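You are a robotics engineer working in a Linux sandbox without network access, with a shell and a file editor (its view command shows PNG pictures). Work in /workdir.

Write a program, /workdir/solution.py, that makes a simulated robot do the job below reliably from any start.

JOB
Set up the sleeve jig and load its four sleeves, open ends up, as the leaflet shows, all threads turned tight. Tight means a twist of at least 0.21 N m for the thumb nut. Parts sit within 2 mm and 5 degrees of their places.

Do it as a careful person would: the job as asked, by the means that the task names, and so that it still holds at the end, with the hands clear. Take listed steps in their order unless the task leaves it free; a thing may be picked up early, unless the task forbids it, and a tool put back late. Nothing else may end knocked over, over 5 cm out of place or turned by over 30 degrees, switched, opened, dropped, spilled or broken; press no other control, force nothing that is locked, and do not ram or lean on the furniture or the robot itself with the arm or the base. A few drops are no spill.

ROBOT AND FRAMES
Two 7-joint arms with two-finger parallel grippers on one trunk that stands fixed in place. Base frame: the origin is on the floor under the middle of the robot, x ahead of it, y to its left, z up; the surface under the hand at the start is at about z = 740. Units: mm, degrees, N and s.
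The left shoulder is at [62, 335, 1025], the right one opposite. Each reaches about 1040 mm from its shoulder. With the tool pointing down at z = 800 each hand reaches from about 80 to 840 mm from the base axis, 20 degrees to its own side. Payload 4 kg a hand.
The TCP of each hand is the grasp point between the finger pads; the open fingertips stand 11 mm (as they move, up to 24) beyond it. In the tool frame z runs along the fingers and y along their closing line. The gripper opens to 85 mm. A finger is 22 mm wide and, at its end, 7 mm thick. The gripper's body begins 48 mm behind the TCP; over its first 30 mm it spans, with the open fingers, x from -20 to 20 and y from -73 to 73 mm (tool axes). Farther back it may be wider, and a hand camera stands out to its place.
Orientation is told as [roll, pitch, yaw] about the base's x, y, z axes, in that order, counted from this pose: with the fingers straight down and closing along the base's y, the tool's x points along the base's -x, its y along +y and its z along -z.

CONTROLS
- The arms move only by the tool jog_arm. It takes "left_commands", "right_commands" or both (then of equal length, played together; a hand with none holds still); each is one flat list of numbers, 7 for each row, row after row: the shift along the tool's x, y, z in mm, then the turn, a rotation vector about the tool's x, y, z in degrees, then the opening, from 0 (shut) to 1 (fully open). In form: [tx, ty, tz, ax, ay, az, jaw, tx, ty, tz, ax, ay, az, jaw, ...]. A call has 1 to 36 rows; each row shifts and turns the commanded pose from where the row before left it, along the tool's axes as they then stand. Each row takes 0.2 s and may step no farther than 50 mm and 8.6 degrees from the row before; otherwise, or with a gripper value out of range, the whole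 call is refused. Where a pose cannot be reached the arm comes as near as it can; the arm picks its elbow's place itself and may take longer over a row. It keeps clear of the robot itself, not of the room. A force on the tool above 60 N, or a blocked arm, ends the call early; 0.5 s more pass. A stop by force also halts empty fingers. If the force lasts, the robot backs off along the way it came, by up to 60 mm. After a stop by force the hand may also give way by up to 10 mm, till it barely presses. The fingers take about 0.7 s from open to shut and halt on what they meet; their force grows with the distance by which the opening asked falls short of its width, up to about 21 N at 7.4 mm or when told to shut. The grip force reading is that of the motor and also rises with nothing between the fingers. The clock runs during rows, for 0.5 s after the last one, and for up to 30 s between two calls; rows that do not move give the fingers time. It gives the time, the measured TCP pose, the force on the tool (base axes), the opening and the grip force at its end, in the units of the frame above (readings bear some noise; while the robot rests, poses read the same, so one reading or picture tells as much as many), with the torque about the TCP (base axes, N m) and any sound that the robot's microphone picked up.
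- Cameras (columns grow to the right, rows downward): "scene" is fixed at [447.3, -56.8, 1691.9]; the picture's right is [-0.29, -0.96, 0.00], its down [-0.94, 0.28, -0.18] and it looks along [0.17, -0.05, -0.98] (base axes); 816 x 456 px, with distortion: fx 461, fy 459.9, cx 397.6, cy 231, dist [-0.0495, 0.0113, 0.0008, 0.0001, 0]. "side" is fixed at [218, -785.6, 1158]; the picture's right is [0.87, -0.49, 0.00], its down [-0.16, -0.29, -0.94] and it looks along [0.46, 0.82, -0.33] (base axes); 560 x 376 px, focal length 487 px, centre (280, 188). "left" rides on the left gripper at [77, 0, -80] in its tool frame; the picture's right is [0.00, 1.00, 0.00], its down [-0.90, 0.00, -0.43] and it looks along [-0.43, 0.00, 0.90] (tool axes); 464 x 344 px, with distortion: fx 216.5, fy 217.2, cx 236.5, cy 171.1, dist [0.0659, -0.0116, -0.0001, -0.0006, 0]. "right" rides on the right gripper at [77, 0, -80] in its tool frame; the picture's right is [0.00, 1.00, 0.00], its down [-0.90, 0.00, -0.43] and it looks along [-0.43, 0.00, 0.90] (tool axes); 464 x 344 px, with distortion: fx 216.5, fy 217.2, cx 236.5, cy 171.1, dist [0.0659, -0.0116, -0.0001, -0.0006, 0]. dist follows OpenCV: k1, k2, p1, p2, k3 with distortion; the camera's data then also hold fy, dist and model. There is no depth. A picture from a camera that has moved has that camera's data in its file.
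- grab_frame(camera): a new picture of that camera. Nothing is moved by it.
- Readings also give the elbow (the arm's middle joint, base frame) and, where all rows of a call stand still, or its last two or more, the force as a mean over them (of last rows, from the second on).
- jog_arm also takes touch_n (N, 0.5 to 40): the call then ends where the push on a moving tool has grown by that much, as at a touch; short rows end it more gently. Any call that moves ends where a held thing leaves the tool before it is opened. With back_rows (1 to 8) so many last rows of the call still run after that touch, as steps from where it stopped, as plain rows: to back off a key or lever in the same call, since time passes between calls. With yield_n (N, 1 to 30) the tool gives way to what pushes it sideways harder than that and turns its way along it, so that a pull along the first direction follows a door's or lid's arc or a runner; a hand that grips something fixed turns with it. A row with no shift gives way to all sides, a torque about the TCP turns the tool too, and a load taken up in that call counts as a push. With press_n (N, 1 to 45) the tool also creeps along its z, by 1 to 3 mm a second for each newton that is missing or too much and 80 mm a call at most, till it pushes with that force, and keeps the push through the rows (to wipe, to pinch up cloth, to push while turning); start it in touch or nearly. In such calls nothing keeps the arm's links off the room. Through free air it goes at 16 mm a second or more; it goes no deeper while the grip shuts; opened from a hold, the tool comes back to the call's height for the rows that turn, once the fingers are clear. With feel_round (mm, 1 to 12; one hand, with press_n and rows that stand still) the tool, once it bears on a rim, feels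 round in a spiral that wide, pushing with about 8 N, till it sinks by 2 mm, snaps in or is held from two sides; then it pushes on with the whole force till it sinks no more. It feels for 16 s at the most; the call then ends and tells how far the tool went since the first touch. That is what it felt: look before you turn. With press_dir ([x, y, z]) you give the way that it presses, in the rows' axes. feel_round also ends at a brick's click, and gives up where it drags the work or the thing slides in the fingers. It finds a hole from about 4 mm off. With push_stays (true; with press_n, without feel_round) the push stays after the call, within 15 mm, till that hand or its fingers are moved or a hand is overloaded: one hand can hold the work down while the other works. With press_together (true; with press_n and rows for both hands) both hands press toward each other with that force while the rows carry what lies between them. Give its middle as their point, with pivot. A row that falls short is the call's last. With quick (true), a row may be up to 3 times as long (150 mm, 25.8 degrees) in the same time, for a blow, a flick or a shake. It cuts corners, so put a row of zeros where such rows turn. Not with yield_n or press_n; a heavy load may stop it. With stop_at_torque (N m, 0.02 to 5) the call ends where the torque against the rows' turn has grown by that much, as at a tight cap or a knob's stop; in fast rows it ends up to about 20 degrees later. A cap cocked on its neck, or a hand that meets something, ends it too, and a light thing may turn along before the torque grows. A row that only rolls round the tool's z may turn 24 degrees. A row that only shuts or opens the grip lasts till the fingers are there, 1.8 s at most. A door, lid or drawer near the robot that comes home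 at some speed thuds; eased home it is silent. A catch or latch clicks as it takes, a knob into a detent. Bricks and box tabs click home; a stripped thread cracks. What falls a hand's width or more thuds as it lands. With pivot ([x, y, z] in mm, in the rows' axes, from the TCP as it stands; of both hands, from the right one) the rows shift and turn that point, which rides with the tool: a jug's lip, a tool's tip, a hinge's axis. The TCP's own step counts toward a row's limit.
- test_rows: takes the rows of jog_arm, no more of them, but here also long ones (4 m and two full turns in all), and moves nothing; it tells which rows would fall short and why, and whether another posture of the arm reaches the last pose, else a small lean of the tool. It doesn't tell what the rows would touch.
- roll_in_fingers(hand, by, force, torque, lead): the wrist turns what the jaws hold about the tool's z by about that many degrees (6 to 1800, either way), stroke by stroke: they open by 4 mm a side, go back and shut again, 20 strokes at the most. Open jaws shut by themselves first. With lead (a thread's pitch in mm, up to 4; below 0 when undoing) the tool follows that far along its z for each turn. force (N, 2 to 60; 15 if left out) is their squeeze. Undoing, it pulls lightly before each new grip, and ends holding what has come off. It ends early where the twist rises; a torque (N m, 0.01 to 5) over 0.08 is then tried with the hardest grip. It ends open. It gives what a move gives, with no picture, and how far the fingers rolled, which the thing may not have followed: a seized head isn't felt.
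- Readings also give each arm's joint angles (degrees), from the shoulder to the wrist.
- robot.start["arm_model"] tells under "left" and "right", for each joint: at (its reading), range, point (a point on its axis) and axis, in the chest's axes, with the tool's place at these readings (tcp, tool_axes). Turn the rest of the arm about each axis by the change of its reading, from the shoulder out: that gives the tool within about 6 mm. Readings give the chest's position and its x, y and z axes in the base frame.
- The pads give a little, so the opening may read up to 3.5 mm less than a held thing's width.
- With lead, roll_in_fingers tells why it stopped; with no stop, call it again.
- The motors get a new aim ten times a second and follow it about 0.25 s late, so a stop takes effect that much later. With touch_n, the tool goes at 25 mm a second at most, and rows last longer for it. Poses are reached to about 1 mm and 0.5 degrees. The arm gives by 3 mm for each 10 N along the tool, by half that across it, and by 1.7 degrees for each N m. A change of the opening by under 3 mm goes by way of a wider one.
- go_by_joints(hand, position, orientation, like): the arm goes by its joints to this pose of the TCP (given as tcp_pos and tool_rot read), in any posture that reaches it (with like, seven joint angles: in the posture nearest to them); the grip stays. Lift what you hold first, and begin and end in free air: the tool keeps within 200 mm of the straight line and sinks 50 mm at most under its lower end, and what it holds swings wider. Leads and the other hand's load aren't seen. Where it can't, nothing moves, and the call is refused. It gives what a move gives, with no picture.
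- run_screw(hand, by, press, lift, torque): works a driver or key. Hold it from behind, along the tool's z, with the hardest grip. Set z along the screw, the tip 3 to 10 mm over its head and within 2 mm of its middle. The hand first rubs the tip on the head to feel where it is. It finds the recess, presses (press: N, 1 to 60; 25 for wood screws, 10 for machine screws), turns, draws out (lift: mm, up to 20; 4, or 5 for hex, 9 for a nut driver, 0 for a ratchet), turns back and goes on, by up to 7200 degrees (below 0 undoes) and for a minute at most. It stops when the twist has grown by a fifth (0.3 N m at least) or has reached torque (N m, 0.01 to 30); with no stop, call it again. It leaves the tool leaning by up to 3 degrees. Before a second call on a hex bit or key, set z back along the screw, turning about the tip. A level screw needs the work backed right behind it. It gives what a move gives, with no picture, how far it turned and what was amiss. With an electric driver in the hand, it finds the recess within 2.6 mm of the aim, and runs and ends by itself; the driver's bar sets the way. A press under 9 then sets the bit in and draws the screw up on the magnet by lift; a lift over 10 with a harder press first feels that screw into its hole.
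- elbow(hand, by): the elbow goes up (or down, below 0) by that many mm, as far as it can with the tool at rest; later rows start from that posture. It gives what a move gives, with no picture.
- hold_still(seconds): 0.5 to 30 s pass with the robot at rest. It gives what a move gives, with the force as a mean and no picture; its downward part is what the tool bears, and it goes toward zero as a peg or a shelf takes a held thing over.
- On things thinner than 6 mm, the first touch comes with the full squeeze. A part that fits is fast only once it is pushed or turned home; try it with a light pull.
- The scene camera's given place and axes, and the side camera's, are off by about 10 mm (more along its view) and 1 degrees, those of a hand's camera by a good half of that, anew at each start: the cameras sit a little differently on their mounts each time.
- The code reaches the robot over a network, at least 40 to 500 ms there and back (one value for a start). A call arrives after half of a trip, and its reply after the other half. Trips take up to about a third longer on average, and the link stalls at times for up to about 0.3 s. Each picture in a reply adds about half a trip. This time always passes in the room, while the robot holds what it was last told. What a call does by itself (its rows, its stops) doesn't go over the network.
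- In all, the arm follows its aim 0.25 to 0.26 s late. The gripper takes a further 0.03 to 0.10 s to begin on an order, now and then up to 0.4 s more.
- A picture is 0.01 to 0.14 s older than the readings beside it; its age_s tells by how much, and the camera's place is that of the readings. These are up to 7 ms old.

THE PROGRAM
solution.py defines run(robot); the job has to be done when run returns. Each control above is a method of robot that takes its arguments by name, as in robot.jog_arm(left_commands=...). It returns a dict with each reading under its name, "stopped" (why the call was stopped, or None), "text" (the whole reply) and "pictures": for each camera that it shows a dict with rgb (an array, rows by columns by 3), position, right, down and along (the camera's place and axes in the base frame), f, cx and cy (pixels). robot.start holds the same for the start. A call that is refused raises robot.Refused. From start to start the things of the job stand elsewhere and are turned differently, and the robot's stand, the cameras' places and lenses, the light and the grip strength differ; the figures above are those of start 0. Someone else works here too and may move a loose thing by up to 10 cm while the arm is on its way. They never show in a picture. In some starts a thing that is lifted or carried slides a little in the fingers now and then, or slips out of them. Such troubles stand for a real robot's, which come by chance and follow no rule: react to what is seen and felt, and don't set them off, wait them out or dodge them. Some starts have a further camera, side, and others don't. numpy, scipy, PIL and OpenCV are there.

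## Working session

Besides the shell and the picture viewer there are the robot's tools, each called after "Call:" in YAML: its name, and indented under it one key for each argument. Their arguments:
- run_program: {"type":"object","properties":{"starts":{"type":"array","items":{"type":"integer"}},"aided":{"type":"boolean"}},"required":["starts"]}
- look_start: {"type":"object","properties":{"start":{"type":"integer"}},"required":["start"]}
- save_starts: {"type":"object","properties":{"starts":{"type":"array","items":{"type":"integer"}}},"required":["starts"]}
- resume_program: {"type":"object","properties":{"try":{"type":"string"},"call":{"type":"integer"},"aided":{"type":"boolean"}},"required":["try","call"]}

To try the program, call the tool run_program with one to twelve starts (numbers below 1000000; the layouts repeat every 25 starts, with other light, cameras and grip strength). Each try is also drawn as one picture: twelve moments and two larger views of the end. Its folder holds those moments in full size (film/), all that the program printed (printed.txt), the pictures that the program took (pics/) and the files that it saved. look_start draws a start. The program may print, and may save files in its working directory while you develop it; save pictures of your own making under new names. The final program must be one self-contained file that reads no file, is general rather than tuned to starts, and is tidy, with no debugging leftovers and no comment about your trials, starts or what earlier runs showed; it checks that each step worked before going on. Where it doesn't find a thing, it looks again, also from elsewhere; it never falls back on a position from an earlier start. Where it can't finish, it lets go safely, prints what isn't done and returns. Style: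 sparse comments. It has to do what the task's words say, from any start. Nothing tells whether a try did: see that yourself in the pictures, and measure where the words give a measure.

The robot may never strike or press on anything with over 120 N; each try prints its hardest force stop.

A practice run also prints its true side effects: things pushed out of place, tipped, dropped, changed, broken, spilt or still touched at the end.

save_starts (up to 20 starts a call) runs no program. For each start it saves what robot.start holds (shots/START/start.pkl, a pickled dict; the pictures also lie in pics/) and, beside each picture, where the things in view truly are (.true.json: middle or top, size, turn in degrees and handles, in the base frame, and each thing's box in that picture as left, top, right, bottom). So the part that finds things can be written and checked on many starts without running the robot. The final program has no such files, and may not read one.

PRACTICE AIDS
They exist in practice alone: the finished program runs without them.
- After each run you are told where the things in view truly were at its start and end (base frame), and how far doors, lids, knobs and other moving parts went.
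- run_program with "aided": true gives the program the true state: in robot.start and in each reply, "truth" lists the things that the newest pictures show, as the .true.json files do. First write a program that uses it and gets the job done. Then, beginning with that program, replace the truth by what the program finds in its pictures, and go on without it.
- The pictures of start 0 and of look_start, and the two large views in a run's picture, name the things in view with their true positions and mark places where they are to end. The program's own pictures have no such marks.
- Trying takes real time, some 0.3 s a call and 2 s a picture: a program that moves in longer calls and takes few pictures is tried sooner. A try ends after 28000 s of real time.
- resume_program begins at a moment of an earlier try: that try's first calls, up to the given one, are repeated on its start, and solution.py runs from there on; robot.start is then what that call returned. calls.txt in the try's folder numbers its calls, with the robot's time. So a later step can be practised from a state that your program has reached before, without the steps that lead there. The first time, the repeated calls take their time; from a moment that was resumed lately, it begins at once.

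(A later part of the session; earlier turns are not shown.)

```bash
cd /workdir; cat dev/p2_vision.py
```

```text
# Shapes, in mm. The jig's origin is midway between the discs' top faces; its y runs to the left.
BENCH = -45.0
POCKET_FLOOR = -12.0
POST_SHOULDER = 24.0
STUD_TOP = 41.0
NEST_FLOOR = -6.0
HOLDER = np.array([10.0, -225.0, -19.0])
HOLDER_HOLES = grid([-22, 22], [-20, 20], [0])
POSTS = (128.0, -128.0)
STATIONS = ((74.0, "blue", "aluminium"), (30.0, "red", "copper"), (-30.0, "blue", "aluminium"), (-74.0, "red", "copper"))


def ring(radius, z, count, y=0.0):
    a = np.arange(count) * 2 * np.pi / count
    return np.c_[radius * np.cos(a), y + radius * np.sin(a), 0 * a + z, -np.sin(a), np.cos(a), 0 * a]


def segment(a, b, count):
    a, b = np.array(a, float), np.array(b, float)
    return np.c_[a + (np.arange(count)[:, None] + 0.5) / count * (b - a), np.tile(unit(b - a), (count, 1))]


def rectangle(half_x, half_y, z, spacing):
    corners = [(half_x, half_y, z), (-half_x, half_y, z), (-half_x, -half_y, z), (half_x, -half_y, z)]
    return np.vstack([segment(a, b, int(norm(np.subtract(a, b)) / spacing))
                      for a, b in zip(corners, corners[1:] + corners[:1])])


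def jig_outline(eye):
    return np.vstack([ring(45.7, 0, 90, y) for y in (-52, 52)] + [ring(12.2, 0, 28, y) for y, _, _ in STATIONS])


def holder_outline(eye):
    return np.vstack([rectangle(40, 37.5, 0, 4)] + [ring(5, 0, 12) + np.r_[hole, 0, 0, 0] for hole in HOLDER_HOLES])


class Cylinder:
    """A round part, its axis along z and its open end at +z."""

    def __init__(self, name, colour, radius, height, rim, bore, through, grip_depth):
        self.name, self.colour, self.radius, self.height = name, colour, radius, height
        self.rim, self.bore, self.through, self.grip_depth = rim, bore, through, grip_depth
        self.width, self.half = 2 * radius, np.array([radius, radius, height / 2])

    def outline(self, eye):
        half, parts = self.height / 2, []
        for end in (1, -1):
            count = int(np.clip(3.3 * self.radius, 20, 40))
            if end * eye[2] > half + 0.15 * norm(eye):
                parts.append(ring(self.rim, end * half, count))
                if self.bore and (end > 0 or self.through):
                    parts.append(ring(self.bore, end * half, 20))
            else:
                arc = ring(self.radius, end * half, count)
                parts.append(arc[arc[:, :2] @ eye[:2] > self.radius ** 2])
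        distance = norm(eye[:2])
        if distance > 0.2 * norm(eye):
            for side in (1, -1):
                a = np.arctan2(eye[1], eye[0]) + side * np.arccos(self.radius / distance)
                foot = self.radius * np.array([np.cos(a), np.sin(a), 0])
                parts.append(segment(foot - half * Z, foot + half * Z, int(self.height / 2.2)))
        return np.vstack(parts)

    def surface(self):
        return np.vstack([ring(self.radius, z, 12)[:, :3] for z in np.linspace(-0.5, 0.5, 6) * self.height])


class Bar:
    """The guide bridge, its length along y."""
    name, colour, width, height, radius = "guide bridge", "grey", 30.0, 10.0, 0.0
    half = np.array([15.0, 144.0, 5.0])
    holes = POSTS + tuple(y for y, _, _ in STATIONS)

    def outline(self, eye):
        parts = [rectangle(14.8, 143.8, 5, 4)] + [ring(6.0, 5, 16, y) for y in self.holes]
        if abs(eye[0]) > 30:
            parts.append(segment((15 * np.sign(eye[0]), -144, -5), (15 * np.sign(eye[0]), 144, -5), 36))
        return np.vstack(parts)

    def surface(self):
        return grid([-15, 15], steps(144, 8), [-5, 5])


NESTS = {colour: Cylinder(f"{colour} nest", colour, 11.0, 26.0, 10.6, 6.0, False, 11.0) for colour in ("red", "blue")}
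SLEEVES = {metal: Cylinder(f"{metal} sleeve", metal, 4.0, 65.0, 3.8, 0, False, 18.0) for metal in ("copper", "aluminium")}
NUT = Cylinder("thumb nut", "brass", 14.0, 16.0, 13.4, 4.9, True, 13.5)
BRIDGE = Bar()


def finger_hulls(opening):
    """Corner points of the convex pieces of both fingers, in the tool frame."""
    half, tip = opening / 2, tip_length(opening)
    pieces = [(11, [(half, tip), (half + 7.5, tip), (half + 8, tip - 15), (half + 15, tip - 38), (half, tip - 38)]),
              (18, [(half + 1, tip - 39), (half + 19, tip - 37), (62 + half / 4, -56), (62 + half / 4, -80), (12, -80)])]
    return [np.array([(x, side * y, z) for y, z in profile for x in (-depth, depth)])
            for depth, profile in pieces for side in (1, -1)]


class View:
    """A picture of a hand camera. `mount` is the correction to where that camera is said to sit."""

    def __init__(self, picture, mount, tool, opening):
        self.focal = np.array([picture["f"], picture.get("fy", picture["f"])])
        self.centre = np.array([picture["cx"], picture["cy"]])
        self.dist = np.array(picture.get("dist", np.zeros(5)), float)
        self.stated = Pose(picture["position"], np.c_[picture["right"], picture["down"], picture["along"]])
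        self.tool, self.opening = tool, opening
        self.raw = cv2.GaussianBlur(picture["rgb"].astype(np.float32), (0, 0), 0.6)
        self.size = np.array(self.raw.shape[1::-1])
        self.remount(mount)
        self.sort_colours()
        self.find_edges()

    def remount(self, mount):
        self.camera = self.stated @ Pose(mount[:3], turn(mount[3:]))
        mask = np.ones(self.raw.shape[:2], np.uint8)
        for hull in finger_hulls(self.opening):
            cv2.fillConvexPoly(mask, cv2.convexHull(np.round(self.project(self.tool(hull))).astype(np.int32)), 0)
        mask[:2], mask[-2:], mask[:, :3], mask[:, -2:] = 0, 0, 0, 0
        self.free = mask > 0

    def sort_colours(self):
        """Colour classes, with the green mat as the reference for the colour cast."""
        smooth = cv2.GaussianBlur(self.raw, (0, 0), 0.7) + 4
        red, blue = np.log(smooth[..., 0] / smooth[..., 1]), np.log(smooth[..., 2] / smooth[..., 1])
        mat = (red < -0.17) & (red > -0.8) & (blue < 0.08) & (smooth[..., 1] > 50)
        self.light = smooth[..., 1] / (np.median(smooth[..., 1][mat]) if mat.any() else 128)
        if mat.sum() > 500:
            unclipped = np.clip((259 - smooth[..., 1:].max(-1)) / 20, 0, 1)
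            red = red - unclipped * (np.median(red[mat]) + 0.36)
            blue = blue - unclipped * (np.median(blue[mat]) + 0.25)
        pale = (np.abs(red) < 0.21) & (np.abs(blue + 0.03) < 0.25) & (self.light > 0.6)
        self.colours = {
            "bench": (np.abs(red + 0.42) < 0.22) & (np.abs(blue + 0.25) < 0.2) & (self.light > 0.2),
            "grey": pale,
            "aluminium": pale,
            "red": (red > 0.4) & (blue > -0.4 * red),
            "blue": (blue > 0.25) & (red < -0.3),
            "copper": (red > 0.25) & (blue < np.minimum(-0.25, -0.4 * red)),
            "brass": (red > -0.12) & (red < 0.4) & (blue < np.where(smooth[..., 0] > 235, -0.17, -0.36)),
        }

    def find_edges(self):
        """Edge direction (doubled angle) times a strength that saturates."""
        image = np.log(self.raw + 30)
        gx, gy = (cv2.Sobel(image, cv2.CV_32F, *d, scale=1 / 8) for d in ((1, 0), (0, 1)))
        field = np.dstack([(gx * gx - gy * gy).sum(-1), 2 * (gx * gy).sum(-1)])
        strength = norm(field)[..., None]
        self.field = cv2.GaussianBlur(field / (strength + 0.07 ** 2), (0, 0), 0.8)

    def project(self, points, camera=None):
        q = (camera or self.camera).local(points)
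        x, y = q[..., 0] / np.maximum(q[..., 2], 1), q[..., 1] / np.maximum(q[..., 2], 1)
        k1, k2, p1, p2, k3 = self.dist
        r = np.minimum(x * x + y * y, 2.5)
        gain = 1 + r * (k1 + r * (k2 + r * k3)) + 2 * (p1 * y + p2 * x)
        return np.clip(np.stack([x * gain + p2 * r, y * gain + p1 * r], -1) * self.focal + self.centre, -3000, 3000)

    def ray(self, pixel):
        matrix = np.array([[self.focal[0], 0, self.centre[0]], [0, self.focal[1], self.centre[1]], [0, 0, 1]])
        return unit(self.camera.rot @ [*cv2.undistortPoints(np.array([[pixel]], float), matrix, self.dist).ravel(), 1])

    def on_level(self, pixel, z):
        ray = self.ray(pixel)
        return self.camera.pos + ray * (z - self.camera.pos[2]) / min(ray[2], -0.05)

    def at(self, image, pixels):
        index = np.clip(np.round(pixels), 0, self.size - 1).astype(int)
        return image[index[..., 1], index[..., 0]]

    def sees(self, points):
        return self.at(self.free, self.project(points))

    def share(self, colour, points):
        """The part of the visible points that has this colour."""
        pixels = self.project(points)
        seen = self.at(self.free, pixels)
        return self.at(self.colours[colour], pixels)[seen].sum() / max(seen.sum(), 0.3 * len(points))

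    def trace(self, outline, pose, floor=-np.inf):
        """The outline's visible points in its own frame, their pixels and their normals in the picture."""
        model = outline(pose.local(self.camera.pos))
        points = pose(model[:, :3])
        pixels = self.project(points)
        tangents = unit(self.project(pose(model[:, :3] + 0.1 * model[:, 3:])) - pixels)
        keep = self.at(self.free, pixels) & (points[:, 2] > floor)
        return model[keep, :3], pixels[keep], np.c_[tangents[:, 1], -tangents[:, 0]][keep]

    def edge_match(self, pixels, normals):
        doubled = np.c_[normals[:, 0] ** 2 - normals[:, 1] ** 2, 2 * normals[:, 0] * normals[:, 1]]
        return (self.at(self.field, pixels) * doubled).sum(-1) * self.at(self.free, pixels)

    def nearest_edges(self, pixels, normals, span):
        """The strongest edge near each pixel along its normal, and whether there is one."""
        t = steps(span + 1, 0.25)
        xy = pixels[:, None] + normals[:, None] * t[:, None]
        profile = np.stack([map_coordinates(self.raw[..., c], [xy[..., 1], xy[..., 0]], order=1, mode="nearest")
                            for c in range(3)], -1)
        slope, t = norm(profile[:, 4:] - profile[:, :-4]), t[2:-2]
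        best = np.clip((slope * np.exp(-0.5 * (t / span) ** 2)).argmax(1), 2, len(t) - 3)
        before, peak, after = (slope[np.arange(len(best)), best + d] for d in (-2, 0, 2))
        offset = t[best] + np.clip(0.25 * (before - after) / np.minimum(before - 2 * peak + after, -1e-6), -0.5, 0.5)
        found = (peak > 3 + 0.02 * profile.mean((1, 2))) & (peak >= before) & (peak >= after)
        return pixels + normals * offset[:, None], found


def search(views, outline, poses, shifts, floor=-np.inf):
    """The pose and shift at which the outline lies best on edges, with its score."""
    best = (-1.0, poses[0])
    for pose in poses:
        total, count = np.zeros(len(shifts)), 0
        for view in views:
            points, _, normals = view.trace(outline, pose, floor)
            total += view.edge_match(view.project(pose(points) + shifts[:, None]), normals).sum(-1)
            count += len(points)
        score = total / max(count, 30)
        if score.max() > best[0]:
            best = (score.max(), pose + shifts[score.argmax()])
    return best


def matches(view, outline, pose, span, floor=-np.inf):
    points, pixels, normals = view.trace(outline, pose, floor)
    if not len(points):
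        return points, pixels, normals, 0
    edges, found = view.nearest_edges(pixels, normals, span)
    return points[found], edges[found], normals[found], len(points)


def refine(views, outline, pose, spread, axes=np.eye(3), floor=-np.inf, spans=(3, 2, 1.5, 1.2)):
    """Fits the outline to edges. `spread` is the doubt in shift and turn about `axes`.

    Returns the pose and the part of the outline that lies on an edge."""
    spread, twist = np.maximum(spread, 1e-3), np.zeros(6)
    for span in spans:
        found = [matches(view, outline, pose.nudged(twist, axes), span, floor) for view in views]

        def errors(twist):
            moved = pose.nudged(twist, axes)
            return np.concatenate([((view.project(moved(points)) - edges) * normals).sum(1)
                                   for view, (points, edges, normals, _) in zip(views, found)])
        for _ in range(3):
            error = errors(twist)
            slope = np.stack([errors(twist + 0.01 * d) - error for d in np.eye(6)], 1) / 0.01
            weight = 1 / (1 + (error / (0.3 * span)) ** 2)
            twist = twist - np.linalg.solve(slope.T * weight @ slope + np.diag(spread ** -2),
                                            slope.T @ (weight * error) + twist / spread ** 2)
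    return pose.nudged(twist, axes), (np.abs(errors(twist)) < 0.7).sum() / max(sum(f[3] for f in found), 30)


def spot_jig(view, z):
    """Looks for the two discs on the level z."""
    places = grid(np.arange(300, 950, 3), np.arange(-600, 450, 3), [z])
    places = places[view.sees(places)]
    middle = Pose(view.on_level(view.centre * [1, 0.7], z))
    rim = ring(45.7, 0, 32)
    normals = view.project(middle(rim[:, :3] + 0.1 * rim[:, 3:])) - view.project(middle(rim[:, :3]))
    score = view.edge_match(view.project(places[:, None] + rim[:, :3]), unit(normals[:, ::-1] * [1, -1])).mean(1)
    peaks = []
    for _ in range(8):
        peaks.append(places[score.argmax()])
        score[norm(places - peaks[-1]) < 15] = -1
    best = (0.0, None)
    for a, b in itertools.combinations(peaks, 2):
        if abs(norm(a - b) - 104) < 14:
            pose = Pose((a + b) / 2, turn(((bearing(a - b)) % 180 - 90) * Z))
            best = max(best, fit_jig([view], pose, 6)[::-1], key=lambda fit: fit[0])
    return best[1] if best[0] > 0.5 else None


def fit_jig(views, guess, doubt):
    poses = [guess.nudged(np.r_[0, 0, dz, 0, 0, yaw]) for dz in (-9, -4.5, 0, 4.5, 9) for yaw in (-2, 0, 2)]
    _, pose = search(views, jig_outline, poses, grid(steps(doubt, 1.5), steps(doubt, 1.5), [0]))
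    return refine(views, jig_outline, pose, [9, 9, 9, 1, 1, 3])


def calibrate(views, jig, jig_known):
    """The camera's mount and the jig's pose from several views of the jig, and how well they agree."""
    found = []
    for view in views:
        pose, support = fit_jig([view], jig, 21)
        found.append(matches(view, jig_outline, pose, 1.5) if support > 0.45 else None)
    views, found = [v for v, f in zip(views, found) if f], [f for f in found if f]
    if len(views) < 2:
        return np.zeros(6), jig, 0.0
    spread = np.r_[8, 8, 8, 1.5, 1.5, 1.5, [1, 1, 0.5, 0.02] if jig_known else [50] * 4]

    def jig_at(p):
        return jig.nudged(np.r_[p[6:9], 0, 0, p[9]])

    def errors(p):
        mount, pose = Pose(p[:3], turn(p[3:6])), jig_at(p)
        return np.concatenate([((view.project(pose(points), view.stated @ mount) - edges) * normals).sum(1)
                               for view, (points, edges, normals, _) in zip(views, found)] + [0.3 * p / spread])
    p = least_squares(errors, np.zeros(10), loss="soft_l1").x
    for span in (2, 1.5, 1.2):
        for view in views:
            view.remount(p[:6])
        found = [matches(view, jig_outline, jig_at(p), span) for view in views]
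        p = least_squares(errors, p, loss="cauchy", f_scale=0.3).x
    return p[:6], jig_at(p), (np.abs(errors(p)[:-10]) < 0.7).sum() / sum(f[3] for f in found)


def blobs(view, colour):
    """Middle pixel and area of each patch of this colour that is wholly in view."""
    mask = cv2.morphologyEx(view.colours[colour].astype(np.uint8), cv2.MORPH_CLOSE, np.ones((3, 3), np.uint8))
    count, labels, stats, middles = cv2.connectedComponentsWithStats(mask)
    cut = np.bincount(labels[~view.free], minlength=count)
    return [(middles[i], stats[i, 4]) for i in range(1, count) if stats[i, 4] > 15 and cut[i] < 0.2 * stats[i, 4]]


class Chart:
    """Several views laid together on one level, seen from above."""
    CELL = 2.0

    def __init__(self, views, centre, z, reach=440):
        side = steps(reach, self.CELL)
        self.places = (grid(side, side, [0]) + [centre[0], centre[1], z]).reshape(len(side), len(side), 3)
        seen, bench, pale = np.zeros((3, len(side), len(side)), np.float32)
        for view in views:
            pixels = view.project(self.places)
            weight = view.at(view.free, pixels) * unit(view.camera.pos - self.places)[..., 2] ** 4
            seen += weight
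            bench += weight * view.at(view.colours["bench"], pixels)
            pale += weight * view.at(view.colours["grey"], pixels)
        self.bench, self.pale = bench / (seen + 1e-3), pale / (seen + 1e-3)

    def best_match(self, pale_boxes, bench_boxes, yaws, allowed):
        """Where boxes (x, y, half x, half y) are best filled with pale and with bench colour."""
        side = steps(max(max(abs(x) + hx, abs(y) + hy) for x, y, hx, hy in pale_boxes + bench_boxes) * 1.15, self.CELL)
        cells = grid(side, side, [0]).reshape(len(side), len(side), 3)
        allowed, best = allowed(self.places), (-1.0, None)
        for yaw in yaws:
            local, score = cells @ turn(yaw * Z), allowed.astype(np.float32)
            for layer, boxes in ((self.pale, pale_boxes), (self.bench, bench_boxes)):
                kernel = sum((np.abs(local[..., 0] - x) <= hx) & (np.abs(local[..., 1] - y) <= hy) for x, y, hx, hy in boxes)
                score = score * cv2.filter2D(layer, -1, (kernel / kernel.sum()).astype(np.float32))
            if score.max() > best[0]:
                best = (score.max(), Pose(self.places.reshape(-1, 3)[score.argmax()], turn(yaw * Z)))
        return best

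    def is_bare(self, points):
        index = np.clip(np.round((points - self.places[0, 0]) / self.CELL), 0, len(self.bench) - 1).astype(int)
        return self.bench[index[:, 0], index[:, 1]].mean() > 0.85
```

```bash
cd /workdir; cat dev/p3_hand.py; cat dev/p4_world.py
```

```text
class Hand:
    """One arm, its gripper and its camera."""

    def __init__(self, robot, name):
        self.robot, self.name = robot, name
        self.side = 1 if name == "left" else -1
        start = robot.start
        self.shoulder = start["chest position"] + np.array(start["arm_model"][name]["point"][1]) @ start["chest axes"]
        self.mount = np.zeros(6)
        self.jig = None
        self.jaw = 85.0
        self.holding = False
        self.read(start)
        self.aim = self.pose

    def read(self, reply):
        def get(key):
            return reply[f"{self.name}_{key}"]
        rot = Rotation.from_euler("xyz", get("tool_rot"), degrees=True).as_matrix() @ TOOL_DOWN
        self.pose = Pose(get("tcp_pos"), rot)
        self.opening = get("opening")
        self.last_joint = get("joint angles")[6]
        self.force = np.array(reply.get(f"{self.name}_mean force", get("wrist_force")))
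        self.torque = np.array(get("ft_torque"))
        return reply

    def to_wrist(self, pose):
        return pose.pos - WRIST_TO_TCP * pose.axis - self.shoulder

    def outward(self, point):
        return unit(flat(point - self.shoulder))

    def winding(self, pose):
        """How far the last joint is turned from the stop at which the camera faces the shoulder."""
        return (self.side * (yaw_and_lean(pose.rot)[0] - bearing(self.to_wrist(pose))) + 15) % 360 - 15

    def reaches(self, pose):
        return 250 < norm(self.to_wrist(pose)) < REACH and 8 < self.winding(pose) < 315

    def drawn_in(self, pose):
        """The pose, brought toward the shoulder if it is too far off."""
        wrist = self.to_wrist(pose)
        return pose + -unit(flat(wrist)) * max(0.0, norm(flat(wrist)) - np.sqrt(REACH ** 2 - wrist[2] ** 2) + 1)

    def facing(self, point, winding, lean=0.0):
        """A tool orientation over the point, leaning away from the shoulder."""
        out = self.outward(point)
        return tool_rot(bearing(out) + self.side * winding, lean * np.cross(out, Z))

    def path(self, start, goal, wound, step):
        yaw0, lean0 = yaw_and_lean(start.rot)
        yaw1, lean1 = yaw_and_lean(goal.rot)
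        spin = (yaw1 - yaw0 + 180) % 360 - 180
        if abs(spin) > 20:
            needed = self.side * (self.winding(goal) - wound) + bearing(self.to_wrist(goal)) - bearing(self.to_wrist(start))
            spin += 360 * round((needed - spin) / 360)
        count = int(np.ceil(max(norm(goal.pos - start.pos) / step, (abs(spin) + norm(lean1 - lean0)) / 8.0, 1e-3)))
        speed = np.ones(count) if count < 3 else np.r_[0.35, 0.7, np.ones(count - 2), 0.7, 0.35]
        return [Pose(start.pos + s * (goal.pos - start.pos), tool_rot(yaw0 + s * spin, lean0 + s * (lean1 - lean0)))
                for s in np.cumsum(speed) / speed.sum()]

    def play(self, poses, **options):
        """Sends the poses as rows. Returns True if a touch, or the torque asked for, ended them."""
        for first in range(0, len(poses), 36):
            batch = poses[first:first + 36]
            reply = self.read(self.robot.jog_arm(**self.rows(batch), **options))
            self.aim = batch[-1]
            stopped = reply["stopped"] or ""
            short = any("out of reach" in key for key in reply)
            if stopped or short:
                self.aim = self.pose
            if "left the tool" in stopped:
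                self.holding = False
                raise Setback("the part slipped out of the fingers")
            if "was asked" in stopped:
                return True
            if stopped or short:
                raise Setback(f"the {self.name} hand was stopped: {stopped or 'out of reach'}")
        return False

    def course(self, goals, step):
        poses, start = [], self.aim
        wound = self.winding(start)
        wound += 360 * round((165 - self.last_joint - wound) / 360)
        for goal in goals:
            poses += self.path(start, goal, wound, step)
            start, wound = goal, self.winding(goal)
        return poses

    def rows(self, poses):
        moves = [a.inverse() @ b for a, b in zip([self.aim] + poses, poses)]
        rows = [float(v) for move in moves for v in (*move.pos, *turn_of(move.rot), min(self.jaw / 85.0, 1.0))]
        return {f"{self.name}_commands": rows}

    def can_go(self, *goals):
        poses = self.course(goals, 40)
        return "fall short" not in self.robot.test_rows(**self.rows(poses[::-1 - len(poses) // 36][::-1]))["text"]

    def move(self, *goals, step=None):
        """Goes through the poses in free air and comes to rest at the last."""
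        self.play(self.course(goals, step or (25 if self.holding else 42)) + [goals[-1]] * 2)
        if norm(self.pose.pos - self.aim.pos) > 3 or norm(turn_of(self.pose.rot @ self.aim.rot.T)) > 1:
            self.aim = self.pose

    def settle(self, goal, tolerance=0.55):
        """Works off what the joints' friction leaves of the way to a pose near by."""
        for gain in (1.0, 0.7, 0.7, 0.5):
            shift, twist = goal.pos - self.pose.pos, turn_of(goal.rot @ self.pose.rot.T)
            if norm(shift * [1, 1, 0.5]) < tolerance and norm(twist) < 0.45:
                return
            target = self.aim.nudged(gain * np.r_[shift, twist])
            self.play(self.course([target], 10) + [target])

    def feel(self, shift, force, step=4.0):
        """Shifts slowly. Returns True if a touch ended that."""
        count = int(norm(shift) / step) + 1
        poses = [self.aim + shift * (k + 1) / count for k in range(count)]
        return self.play(poses + poses[-1:], touch_n=force)

    def open(self, width):
        self.jaw, self.holding = width, False
        self.play([self.aim])

    def shut(self):
        self.jaw = 0.0
        self.play([self.aim])
        self.holding = self.opening > 3

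    def look(self):
        picture = self.robot.grab_frame(camera=self.name)["pictures"][self.name]
        return View(picture, self.mount, self.pose, self.opening)


class Solid:
    """A box whose upright edges are rounded by `radius`."""

    def __init__(self, pose, half, radius=0.0):
        self.pose, self.half, self.radius = pose, np.array(half, float), radius

    def distance(self, points):
        q = np.abs(self.pose.local(points)) - self.half
        around = q[..., :2] + self.radius
        side = norm(np.maximum(around, 0)) + np.minimum(around.max(-1), 0) - self.radius
        return np.hypot(np.maximum(side, 0), np.maximum(q[..., 2], 0)) + np.minimum(np.maximum(side, q[..., 2]), 0)


class Thing(Solid):
    def __init__(self, kind, pose):
        super().__init__(pose, kind.half, kind.radius)
        self.kind = kind


class Slot:
    """A part's place in the jig's frame. It first meets the jig `depth` above there."""

    def __init__(self, kind, y, bottom, entry, max_lean):
        self.kind, self.depth, self.max_lean = kind, entry - bottom, max_lean
        self.seat = Pose([0, y, bottom + kind.height / 2])
        self.thing = None

    def __str__(self):
        y = self.seat.pos[1]
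        return self.kind.name + (f" {abs(y):.0f} mm {'left' if y > 0 else 'right'} of the middle" if y else "")


def fixtures(jig, holder):
    def block(frame, x, y, half_x, half_y, low, high, radius=0.0):
        return Solid(frame @ Pose([x, y, (low + high) / 2]), (half_x, half_y, (high - low) / 2), radius)
    solids = [block(jig, 0, 0, 2000, 2000, BENCH - 100, BENCH), block(jig, 0, 0, 57.5, 150, BENCH, -33),
              block(jig, 0, -600, 130, 250, BENCH, 15),
              block(holder, 0, 0, 40, 37.5, -26, 0), block(holder, 0, 0, 66, 11, -26, -20)]
    for side in (1, -1):
        solids += [block(jig, 0, 52 * side, 46.5, 46.5, -33, 0, 46.5), block(jig, 135, 100 * side, 30, 7, BENCH, -31),
                   block(jig, 0, 128 * side, 9, 9, -33, POST_SHOULDER, 9), block(jig, 0, 128 * side, 4, 4, 0, STUD_TOP, 4)]
        solids += [block(jig, x, 137 * side, 6, 6, -33, -29, 6) for x in (-44, 44)]
    return solids


def leaflet_solid(front_edge):
    return Solid(front_edge @ Pose([0, 0, 0], turn(30 * Y)) @ Pose([10, 0, 148]), (10, 212, 152))


def hand_cloud(opening):
    """Points on the outside of the fingers, the gripper, its camera and the wrist, in the tool frame."""
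    points = []
    for hull, spacing in zip(finger_hulls(opening), (5, 5, 11, 11)):
        profile = hull[::2]
        for a, b in zip(profile, np.roll(profile, -1, 0)):
            line = np.linspace(a, b, int(norm(b - a) / spacing) + 2)[:-1]
            points += [line * [across, 1, 1] for across in np.linspace(-1, 1, int(2 * abs(a[0]) / spacing) + 1)]
    points += [ring(radius, z, 16)[:, :3] for radius, z in ((38, -78), (40, -110), (48, -150), (48, -200), (50, -260))]
    points += [grid([62, 80, 98], [-18, 0, 18], [-70, -90, -112]), grid([60, 90, 120], [-40, 0, 40], [-130, -165]),
               grid([-62], [-28, 0, 28], [-95, -120, -145])]
    return np.vstack(points)


def clearance(points, solids):
    middle = points.mean(0)
    size = norm(points - middle).max()
    return min([solid.distance(points).min() for solid in solids if solid.distance(middle) < size + 30] + [30.0])


def frame_along(axis, yaw=0.0):
    return turn(swing(Z, axis)) @ turn(yaw * Z) if axis[2] > -0.99 else turn(180 * X) @ turn(yaw * Z)


def lean_of(tool):
    return angle(tool.axis, -Z)


def grasps(thing):
    """Ways to grip a thing: (fingertips' middle as a tool pose, cost)."""
    kind, pose = thing.kind, thing.pose

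    def tool(tips, closing, along):
        return Pose(tips, np.c_[np.cross(closing, along), closing, along])
    if kind is BRIDGE:
        length = pose.rot[:, 1]
        across = unit(np.cross(length, Z))
        down = np.cross(length, across)
        for side, roll, pitch, shift in itertools.product((1, -1), steps(32, 8), (0, 12, -12), (0, 25, -25)):
            rot = turn(roll * length) @ turn(pitch * across)
            if abs(rot @ down @ pose.axis) > 0.68:
                yield (tool(pose.pos + shift * length + 9 * rot @ down, side * rot @ across, rot @ down),
                       abs(roll) + 0.8 * abs(pitch) + 0.5 * abs(shift))
    elif abs(pose.axis[2]) > 0.75:
        up = pose.axis * np.sign(pose.axis[2])
        inverted = pose.axis[2] < 0 and not kind.through
        tips = pose.pos + up * (kind.height / 2 - kind.grip_depth)
        for yaw, lean in itertools.product(range(0, 360, 15), (0, 10, -10, 20, -20, 32, -32, 48)):
            closing = frame_along(up, yaw)[:, 1]
            yield (tool(tips - up * (5 if inverted else 0), closing, turn(-lean * closing) @ -up),
                   abs(lean) + (150 if inverted and lean < 40 else 0))
    else:
        across = unit(np.cross(pose.axis, Z))
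        for side, end in itertools.product((1, -1), (1, -1) if kind.through else (1,)):
            for lean, cost in ((48, 0), (54, 4), (40, 8), (35, 14), (0, 150), (20, 160), (-20, 160), (-35, 170)):
                along = turn(-lean * end * across) @ np.cross(across, pose.axis) * -1
                along = along if along[2] < 0 else -along
                middle = pose.pos + end * pose.axis * max(kind.height / 2 - 14, 0) * (cost < 100)
                yield tool(middle + 9 * along, side * across, along), cost
```

```bash
cd /workdir; cat dev/wrap.py; cat dev/off.py; cat dev/mont.py; cat dev/collect.py
```

```text
# ---- development wrapper ----
import pickle as _pk, time as _tm, traceback as _tb
np.set_printoptions(precision=1, suppress=True, linewidth=200)
class _Rec:
    def __init__(s, robot):
        s._r = robot; s.start = robot.start; s.Refused = robot.Refused; s.log = [('start', {}, s._strip(robot.start))]; s.n = 0
        s.f = open('calls.log', 'w'); s.truth = None
    def _strip(s, rep):
        return {k: ({c: {a: b for a, b in p.items() if a != 'rgb'} for c, p in v.items()} if k == 'pictures' else v) for k, v in rep.items()}
    def __getattr__(s, name):
        def call(**k):
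            rep = getattr(s._r, name)(**k); s.n += 1
            s.log.append((name, k, s._strip(rep)))
            h = k.get('hand') or k.get('camera') or ('left' if 'left_commands' in k else 'right')
            ex = {a: (b[:110] if isinstance(b, str) else b) for a, b in rep.items() if not a.startswith(('left_', 'right_', 'chest', 'stopped in', 'stops so')) and a not in ('text', 'pictures', 'truth', 'clock', 'taken') and b is not None and 'joints allow' not in a}
            o = {a: b for a, b in k.items() if 'commands' not in a and a not in ('hand', 'camera')}
            if h + '_tcp_pos' in rep:
                g = lambda a: str(rep[h + '_' + a]).replace(',', '')
                print(s.n, rep['clock'], h[0], name[:4], o or '', g('tcp_pos'), g('tool_rot'), 'F', g('wrist_force'), 'Tz', rep[h + '_ft_torque'][2], 'o', g('opening'), 'j7', rep[h + '_joint angles'][6], ex or '', file=s.f, flush=True)
            else:
                print(s.n, h[0], name, ex or '', file=s.f, flush=True)
            if 'truth' in rep: s.truth = rep['truth']
            return rep
        return call
_real_run = run
def run(robot):
    global _REC
    _REC = r = _Rec(robot); t = _tm.time()
    try: _real_run(r)
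    finally:
        _pk.dump(r.log, open('log.pkl', 'wb')); print('real time', round(_tm.time() - t), 'cpu', round(_tm.process_time()))
import sys,glob,pickle,cv2,numpy as np,time
def code(*names):
    g={'__name__':'sol'}
    exec(compile(''.join(open('/workdir/dev/'+n).read() for n in names),'sol','exec'),g); return g
np.set_printoptions(precision=2,suppress=True,linewidth=200)
def frames(run,g):
    """[(call number, hand, picture, tool pose, opening)] and the log"""
    log=pickle.load(open(f'/workdir/runs/{run}/log.pkl','rb'))
    files=[f for f in sorted(glob.glob(f'/workdir/runs/{run}/pics/*.png'),key=lambda f:int(f.split('/')[-1].split('_')[0])) if not f.split('/')[-1].startswith('000_')]
    out=[]; last=log[0][2]
    for n,(name,k,rep) in enumerate(log):
        if 'left_tcp_pos' in rep: last=rep
        if name=='grab_frame':
            h=k['camera']; pic=dict(rep['pictures'][h]); f=files[len(out)]; pic['rgb']=cv2.imread(f)[:,:,::-1].copy(); pic['file']=f
            if h not in('left','right'): out.append((n,h,pic,None,None)); continue
            rot=g['Rotation'].from_euler('xyz',last[h+'_tool_rot'],degrees=True).as_matrix()@g['TOOL_DOWN']
            out.append((n,h,pic,g['Pose'](last[h+'_tcp_pos'],rot),last[h+'_opening']))
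    return out,log
def things(log,upto=None):
    T={}
    for name,k,rep in log[:upto]:
        t=rep.get('truth')
        if t:
            for q in (t['things'] if isinstance(t,dict) else t): T[q['name'],tuple(q['centre'])]=q
    return list(T.values())
def show(v,items=(),sc=2,mask=False):
    im=cv2.resize(np.clip(v.raw[:,:,::-1],0,255).astype(np.uint8),None,fx=sc,fy=sc,interpolation=cv2.INTER_CUBIC)
    if mask:
        cs,_=cv2.findContours(cv2.resize(v.free.astype(np.uint8),im.shape[1::-1],interpolation=0),cv2.RETR_LIST,cv2.CHAIN_APPROX_NONE); cv2.drawContours(im,cs,-1,(0,255,255),1)
    for o,p in items:
        for u in v.trace(o,p)[1]: cv2.circle(im,(int(round((u[0]+.5)*sc-.5)),int(round((u[1]+.5)*sc-.5))),1 if sc>2 else 0,(255,0,255),-1)
    return im
def colours(v):
    im=np.zeros(v.raw.shape,np.uint8)
    for k,c in dict(bench=(0,90,0),grey=(200,200,200),brass=(0,255,255),copper=(0,120,255),red=(0,0,255),blue=(255,0,0)).items(): im[v.colours[k]]=c
    return im
def tile(ims,cols,out='/tmp/m.png'):
    h=max(i.shape[0] for i in ims); w=max(i.shape[1] for i in ims)
    W=np.zeros((h*((len(ims)+cols-1)//cols),w*cols,3),np.uint8)
    for k,i in enumerate(ims): W[h*(k//cols):h*(k//cols)+i.shape[0],w*(k%cols):w*(k%cols)+i.shape[1]]=i
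    cv2.imwrite(out,W)
import sys,cv2,numpy as np
# mont.py out cols scale files...
out,cols,sc=sys.argv[1],int(sys.argv[2]),float(sys.argv[3]); fs=sys.argv[4:]
ims=[]
for f in fs:
    im=cv2.imread(f); im=cv2.resize(im,None,fx=sc,fy=sc,interpolation=cv2.INTER_CUBIC)
    cv2.putText(im,'/'.join(f.split('/')[-3:]).replace('pics/',''),(3,12),0,0.4,(0,255,255),1); ims.append(im)
h=max(i.shape[0] for i in ims); w=max(i.shape[1] for i in ims)
W=np.zeros((h*((len(ims)+cols-1)//cols),w*cols,3),np.uint8)
for k,i in enumerate(ims): W[h*(k//cols):h*(k//cols)+i.shape[0],w*(k%cols):w*(k%cols)+i.shape[1]]=i
cv2.imwrite(out,W)
def View(*a): return a
def run(robot):
    L,R=Hand(robot,'left'),Hand(robot,'right')
    T={}
    def note():
        t=robot.truth or robot.start['truth']; t=t['things'] if isinstance(t,dict) else t
        for q in t: T[q['name'],tuple(q['centre'])]=q
    note()
    park=lambda h: Pose([330,430*h.side,1000],tool_rot(90*h.side))
    L.move(park(L))
    for p in [(600,-200,1000),(560,0,1000)]:
        R.move(Pose(p,tool_rot(-90))); R.look(); note()
    S=[np.array(k[1]) for k in T if 'sleeve' in k[0]]
    J=np.mean(S,0)-[10,-225,0]; J[2]=785; print('jig',J,len(S))
    def views(h,l):
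        for w,lean in l:
            r=h.facing(J,w,lean); h.move(Pose(J-125*r[:,2],r)); h.look()
    views(R,[(200,10),(110,35),(20,10),(20,35)])
    for dy in(-225,):
        c=J+[10,dy,0]; R.move(Pose(c+[0,0,130],tool_rot(-90))); R.look()
    def close(h,c):
        for lean in (0,10,20,30,40):
            r=h.facing(c,25,lean); p=Pose(c-115*r[:,2],r)
            if h.reaches(p): break
        h.move(Pose([*h.pose.pos[:2],max(h.pose.pos[2],p.pos[2])],h.aim.rot) if 0 else p); h.look()
    for k in list(T):
        if k[0].split()[-1] in('nest','nut','bridge') and (k[1][1]<0 or 'bridge' in k[0]): close(R,np.array(k[1]))
    R.move(Pose([450,-300,1000],tool_rot(-60)),park(R))
    L.move(Pose([600,250,1000],tool_rot(90))); L.look(); note()
    views(L,[(200,20),(110,35),(25,20)])
    for k in list(T):
        if k[0].split()[-1] in('nest','nut') and k[1][1]>=0: close(L,np.array(k[1]))
```

```bash
cd /workdir; ls runs/007_start1 runs/007_start1/pics; cat runs/007_start1/calls.log | cut -c1-200 | head -40; cat runs/006_start0/calls.log | cut -c1-260 | head -90
```

```text
runs/007_start1:
calls.log
calls.txt
film
film.png
log.pkl
pics
printed.txt
solution.py

runs/007_start1/pics:
000_left.json
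000_left.png
000_right.json
000_right.png
000_scene.json
000_scene.png
000_side.json
000_side.png
004_right.json
004_right.png
006_right.json
006_right.png
009_right.json
009_right.png
012_right.json
012_right.png
015_right.json
015_right.png
017_right.json
017_right.png
020_right.json
020_right.png
022_right.json
022_right.png
025_right.json
025_right.png
027_right.json
027_right.png
031_left.json
031_left.png
034_left.json
034_left.png
036_left.json
036_left.png
039_left.json
039_left.png
042_left.json
042_left.png
044_left.json
044_left.png
047_left.json
047_left.png
049_left.json
049_left.png
1 4.0 l jog_  [329.8 429.9 1000.2] [0.1 0.1 89.9] F [0.3 -1.0 0.4] Tz -0.01 o 85.0 j7 110.8 
2 8.0 r jog_  [599.6 -200.4 1000.4] [-0.1 0.0 -89.9] F [0.2 -0.5 0.0] Tz -0.01 o 85.1 j7 58.3 
3 r grab_frame 
4 11.3 r jog_  [559.6 -0.7 999.9] [-0.1 0.0 -89.9] F [-0.2 0.6 -0.1] Tz 0.01 o 85.1 j7 41.4 
5 r grab_frame 
6 16.3 r jog_  [533.1 -225.5 908.4] [-3.6 9.4 172.6] F [0.0 -0.1 0.4] Tz 0.01 o 85.1 j7 -31.7 
7 r grab_frame 
8 21.7 r jog_  [484.9 -236.2 887.4] [33.4 11.2 -93.8] F [1.1 0.1 0.0] Tz 0.05 o 85.1 j7 21.5 
9 r grab_frame 
10 27.3 r jog_  [533.2 -224.8 908.1] [3.6 -9.3 -7.7] F [0.2 -0.3 0.8] Tz -0.03 o 85.1 j7 116.4 
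11 r grab_frame 
12 30.6 r jog_  [484.5 -235.6 887.5] [13.5 -32.5 -11.1] F [0.2 0.9 -0.1] Tz -0.04 o 85.1 j7 51.3 
13 r grab_frame 
14 36.0 r jog_  [564.3 -444.4 915.4] [0.1 0.2 -90.1] F [0.9 -0.5 -1.5] Tz 0.0 o 85.1 j7 76.5 
15 r grab_frame 
16 40.1 r jog_  [422.5 -256.3 868.0] [0.2 0.0 -13.1] F [0.5 0.4 0.3] Tz 0.01 o 85.1 j7 107.9 
17 r grab_frame 
18 43.7 r jog_  [676.7 -237.3 873.0] [0.2 0.0 -16.1] F [0.7 0.1 0.1] Tz 0.02 o 85.1 j7 129.8 
19 r grab_frame 
20 47.3 r jog_  [441.6 -184.2 863.4] [-0.2 0.1 -3.9] F [0.6 0.4 0.3] Tz 0.02 o 85.1 j7 108.7 
21 r grab_frame 
22 52.5 r jog_  [329.1 -429.6 999.4] [-0.1 0.0 -90.0] F [-0.5 -0.2 0.4] Tz 0.01 o 85.1 j7 100.2 
23 56.0 l jog_  [600.0 250.7 999.5] [0.1 0.1 89.9] F [-0.6 -0.4 -0.7] Tz 0.01 o 85.0 j7 79.3 
24 l grab_frame 
25 60.5 l jog_  [526.8 -188.4 902.0] [7.1 18.8 152.8] F [0.1 -0.5 -1.5] Tz -0.02 o 85.0 j7 -14.3 
26 l grab_frame 
27 65.5 l jog_  [507.6 -166.3 886.7] [-33.5 11.5 58.5] F [-0.2 0.4 -0.5] Tz -0.02 o 85.0 j7 49.0 
28 l grab_frame 
29 70.2 l jog_  [527.0 -188.0 901.9] [-9.0 -18.1 -21.7] F [0.5 0.8 0.9] Tz -0.02 o 85.0 j7 131.1 
30 l grab_frame 
31 74.2 l jog_  [735.8 83.4 865.5] [-4.5 -9.1 4.6] F [0.2 0.2 1.2] Tz 0.01 o 85.0 j7 141.9 
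32 l grab_frame 
33 78.0 l jog_  [448.5 5.7 867.3] [0.1 -0.1 -15.4] F [-0.6 1.1 0.5] Tz 0.0 o 85.0 j7 129.4 
34 l grab_frame 
35 81.3 l jog_  [677.4 16.3 868.2] [0.0 0.0 -2.6] F [0.3 0.2 -0.2] Tz 0.01 o 85.0 j7 146.3 
36 l grab_frame 
37 84.8 l jog_  [501.7 179.1 863.4] [-0.2 0.1 5.7] F [-0.2 -0.2 -1.0] Tz -0.01 o 85.0 j7 130.3 
38 l grab_frame cat: runs/006_start0/calls.log: No such file or directory
```

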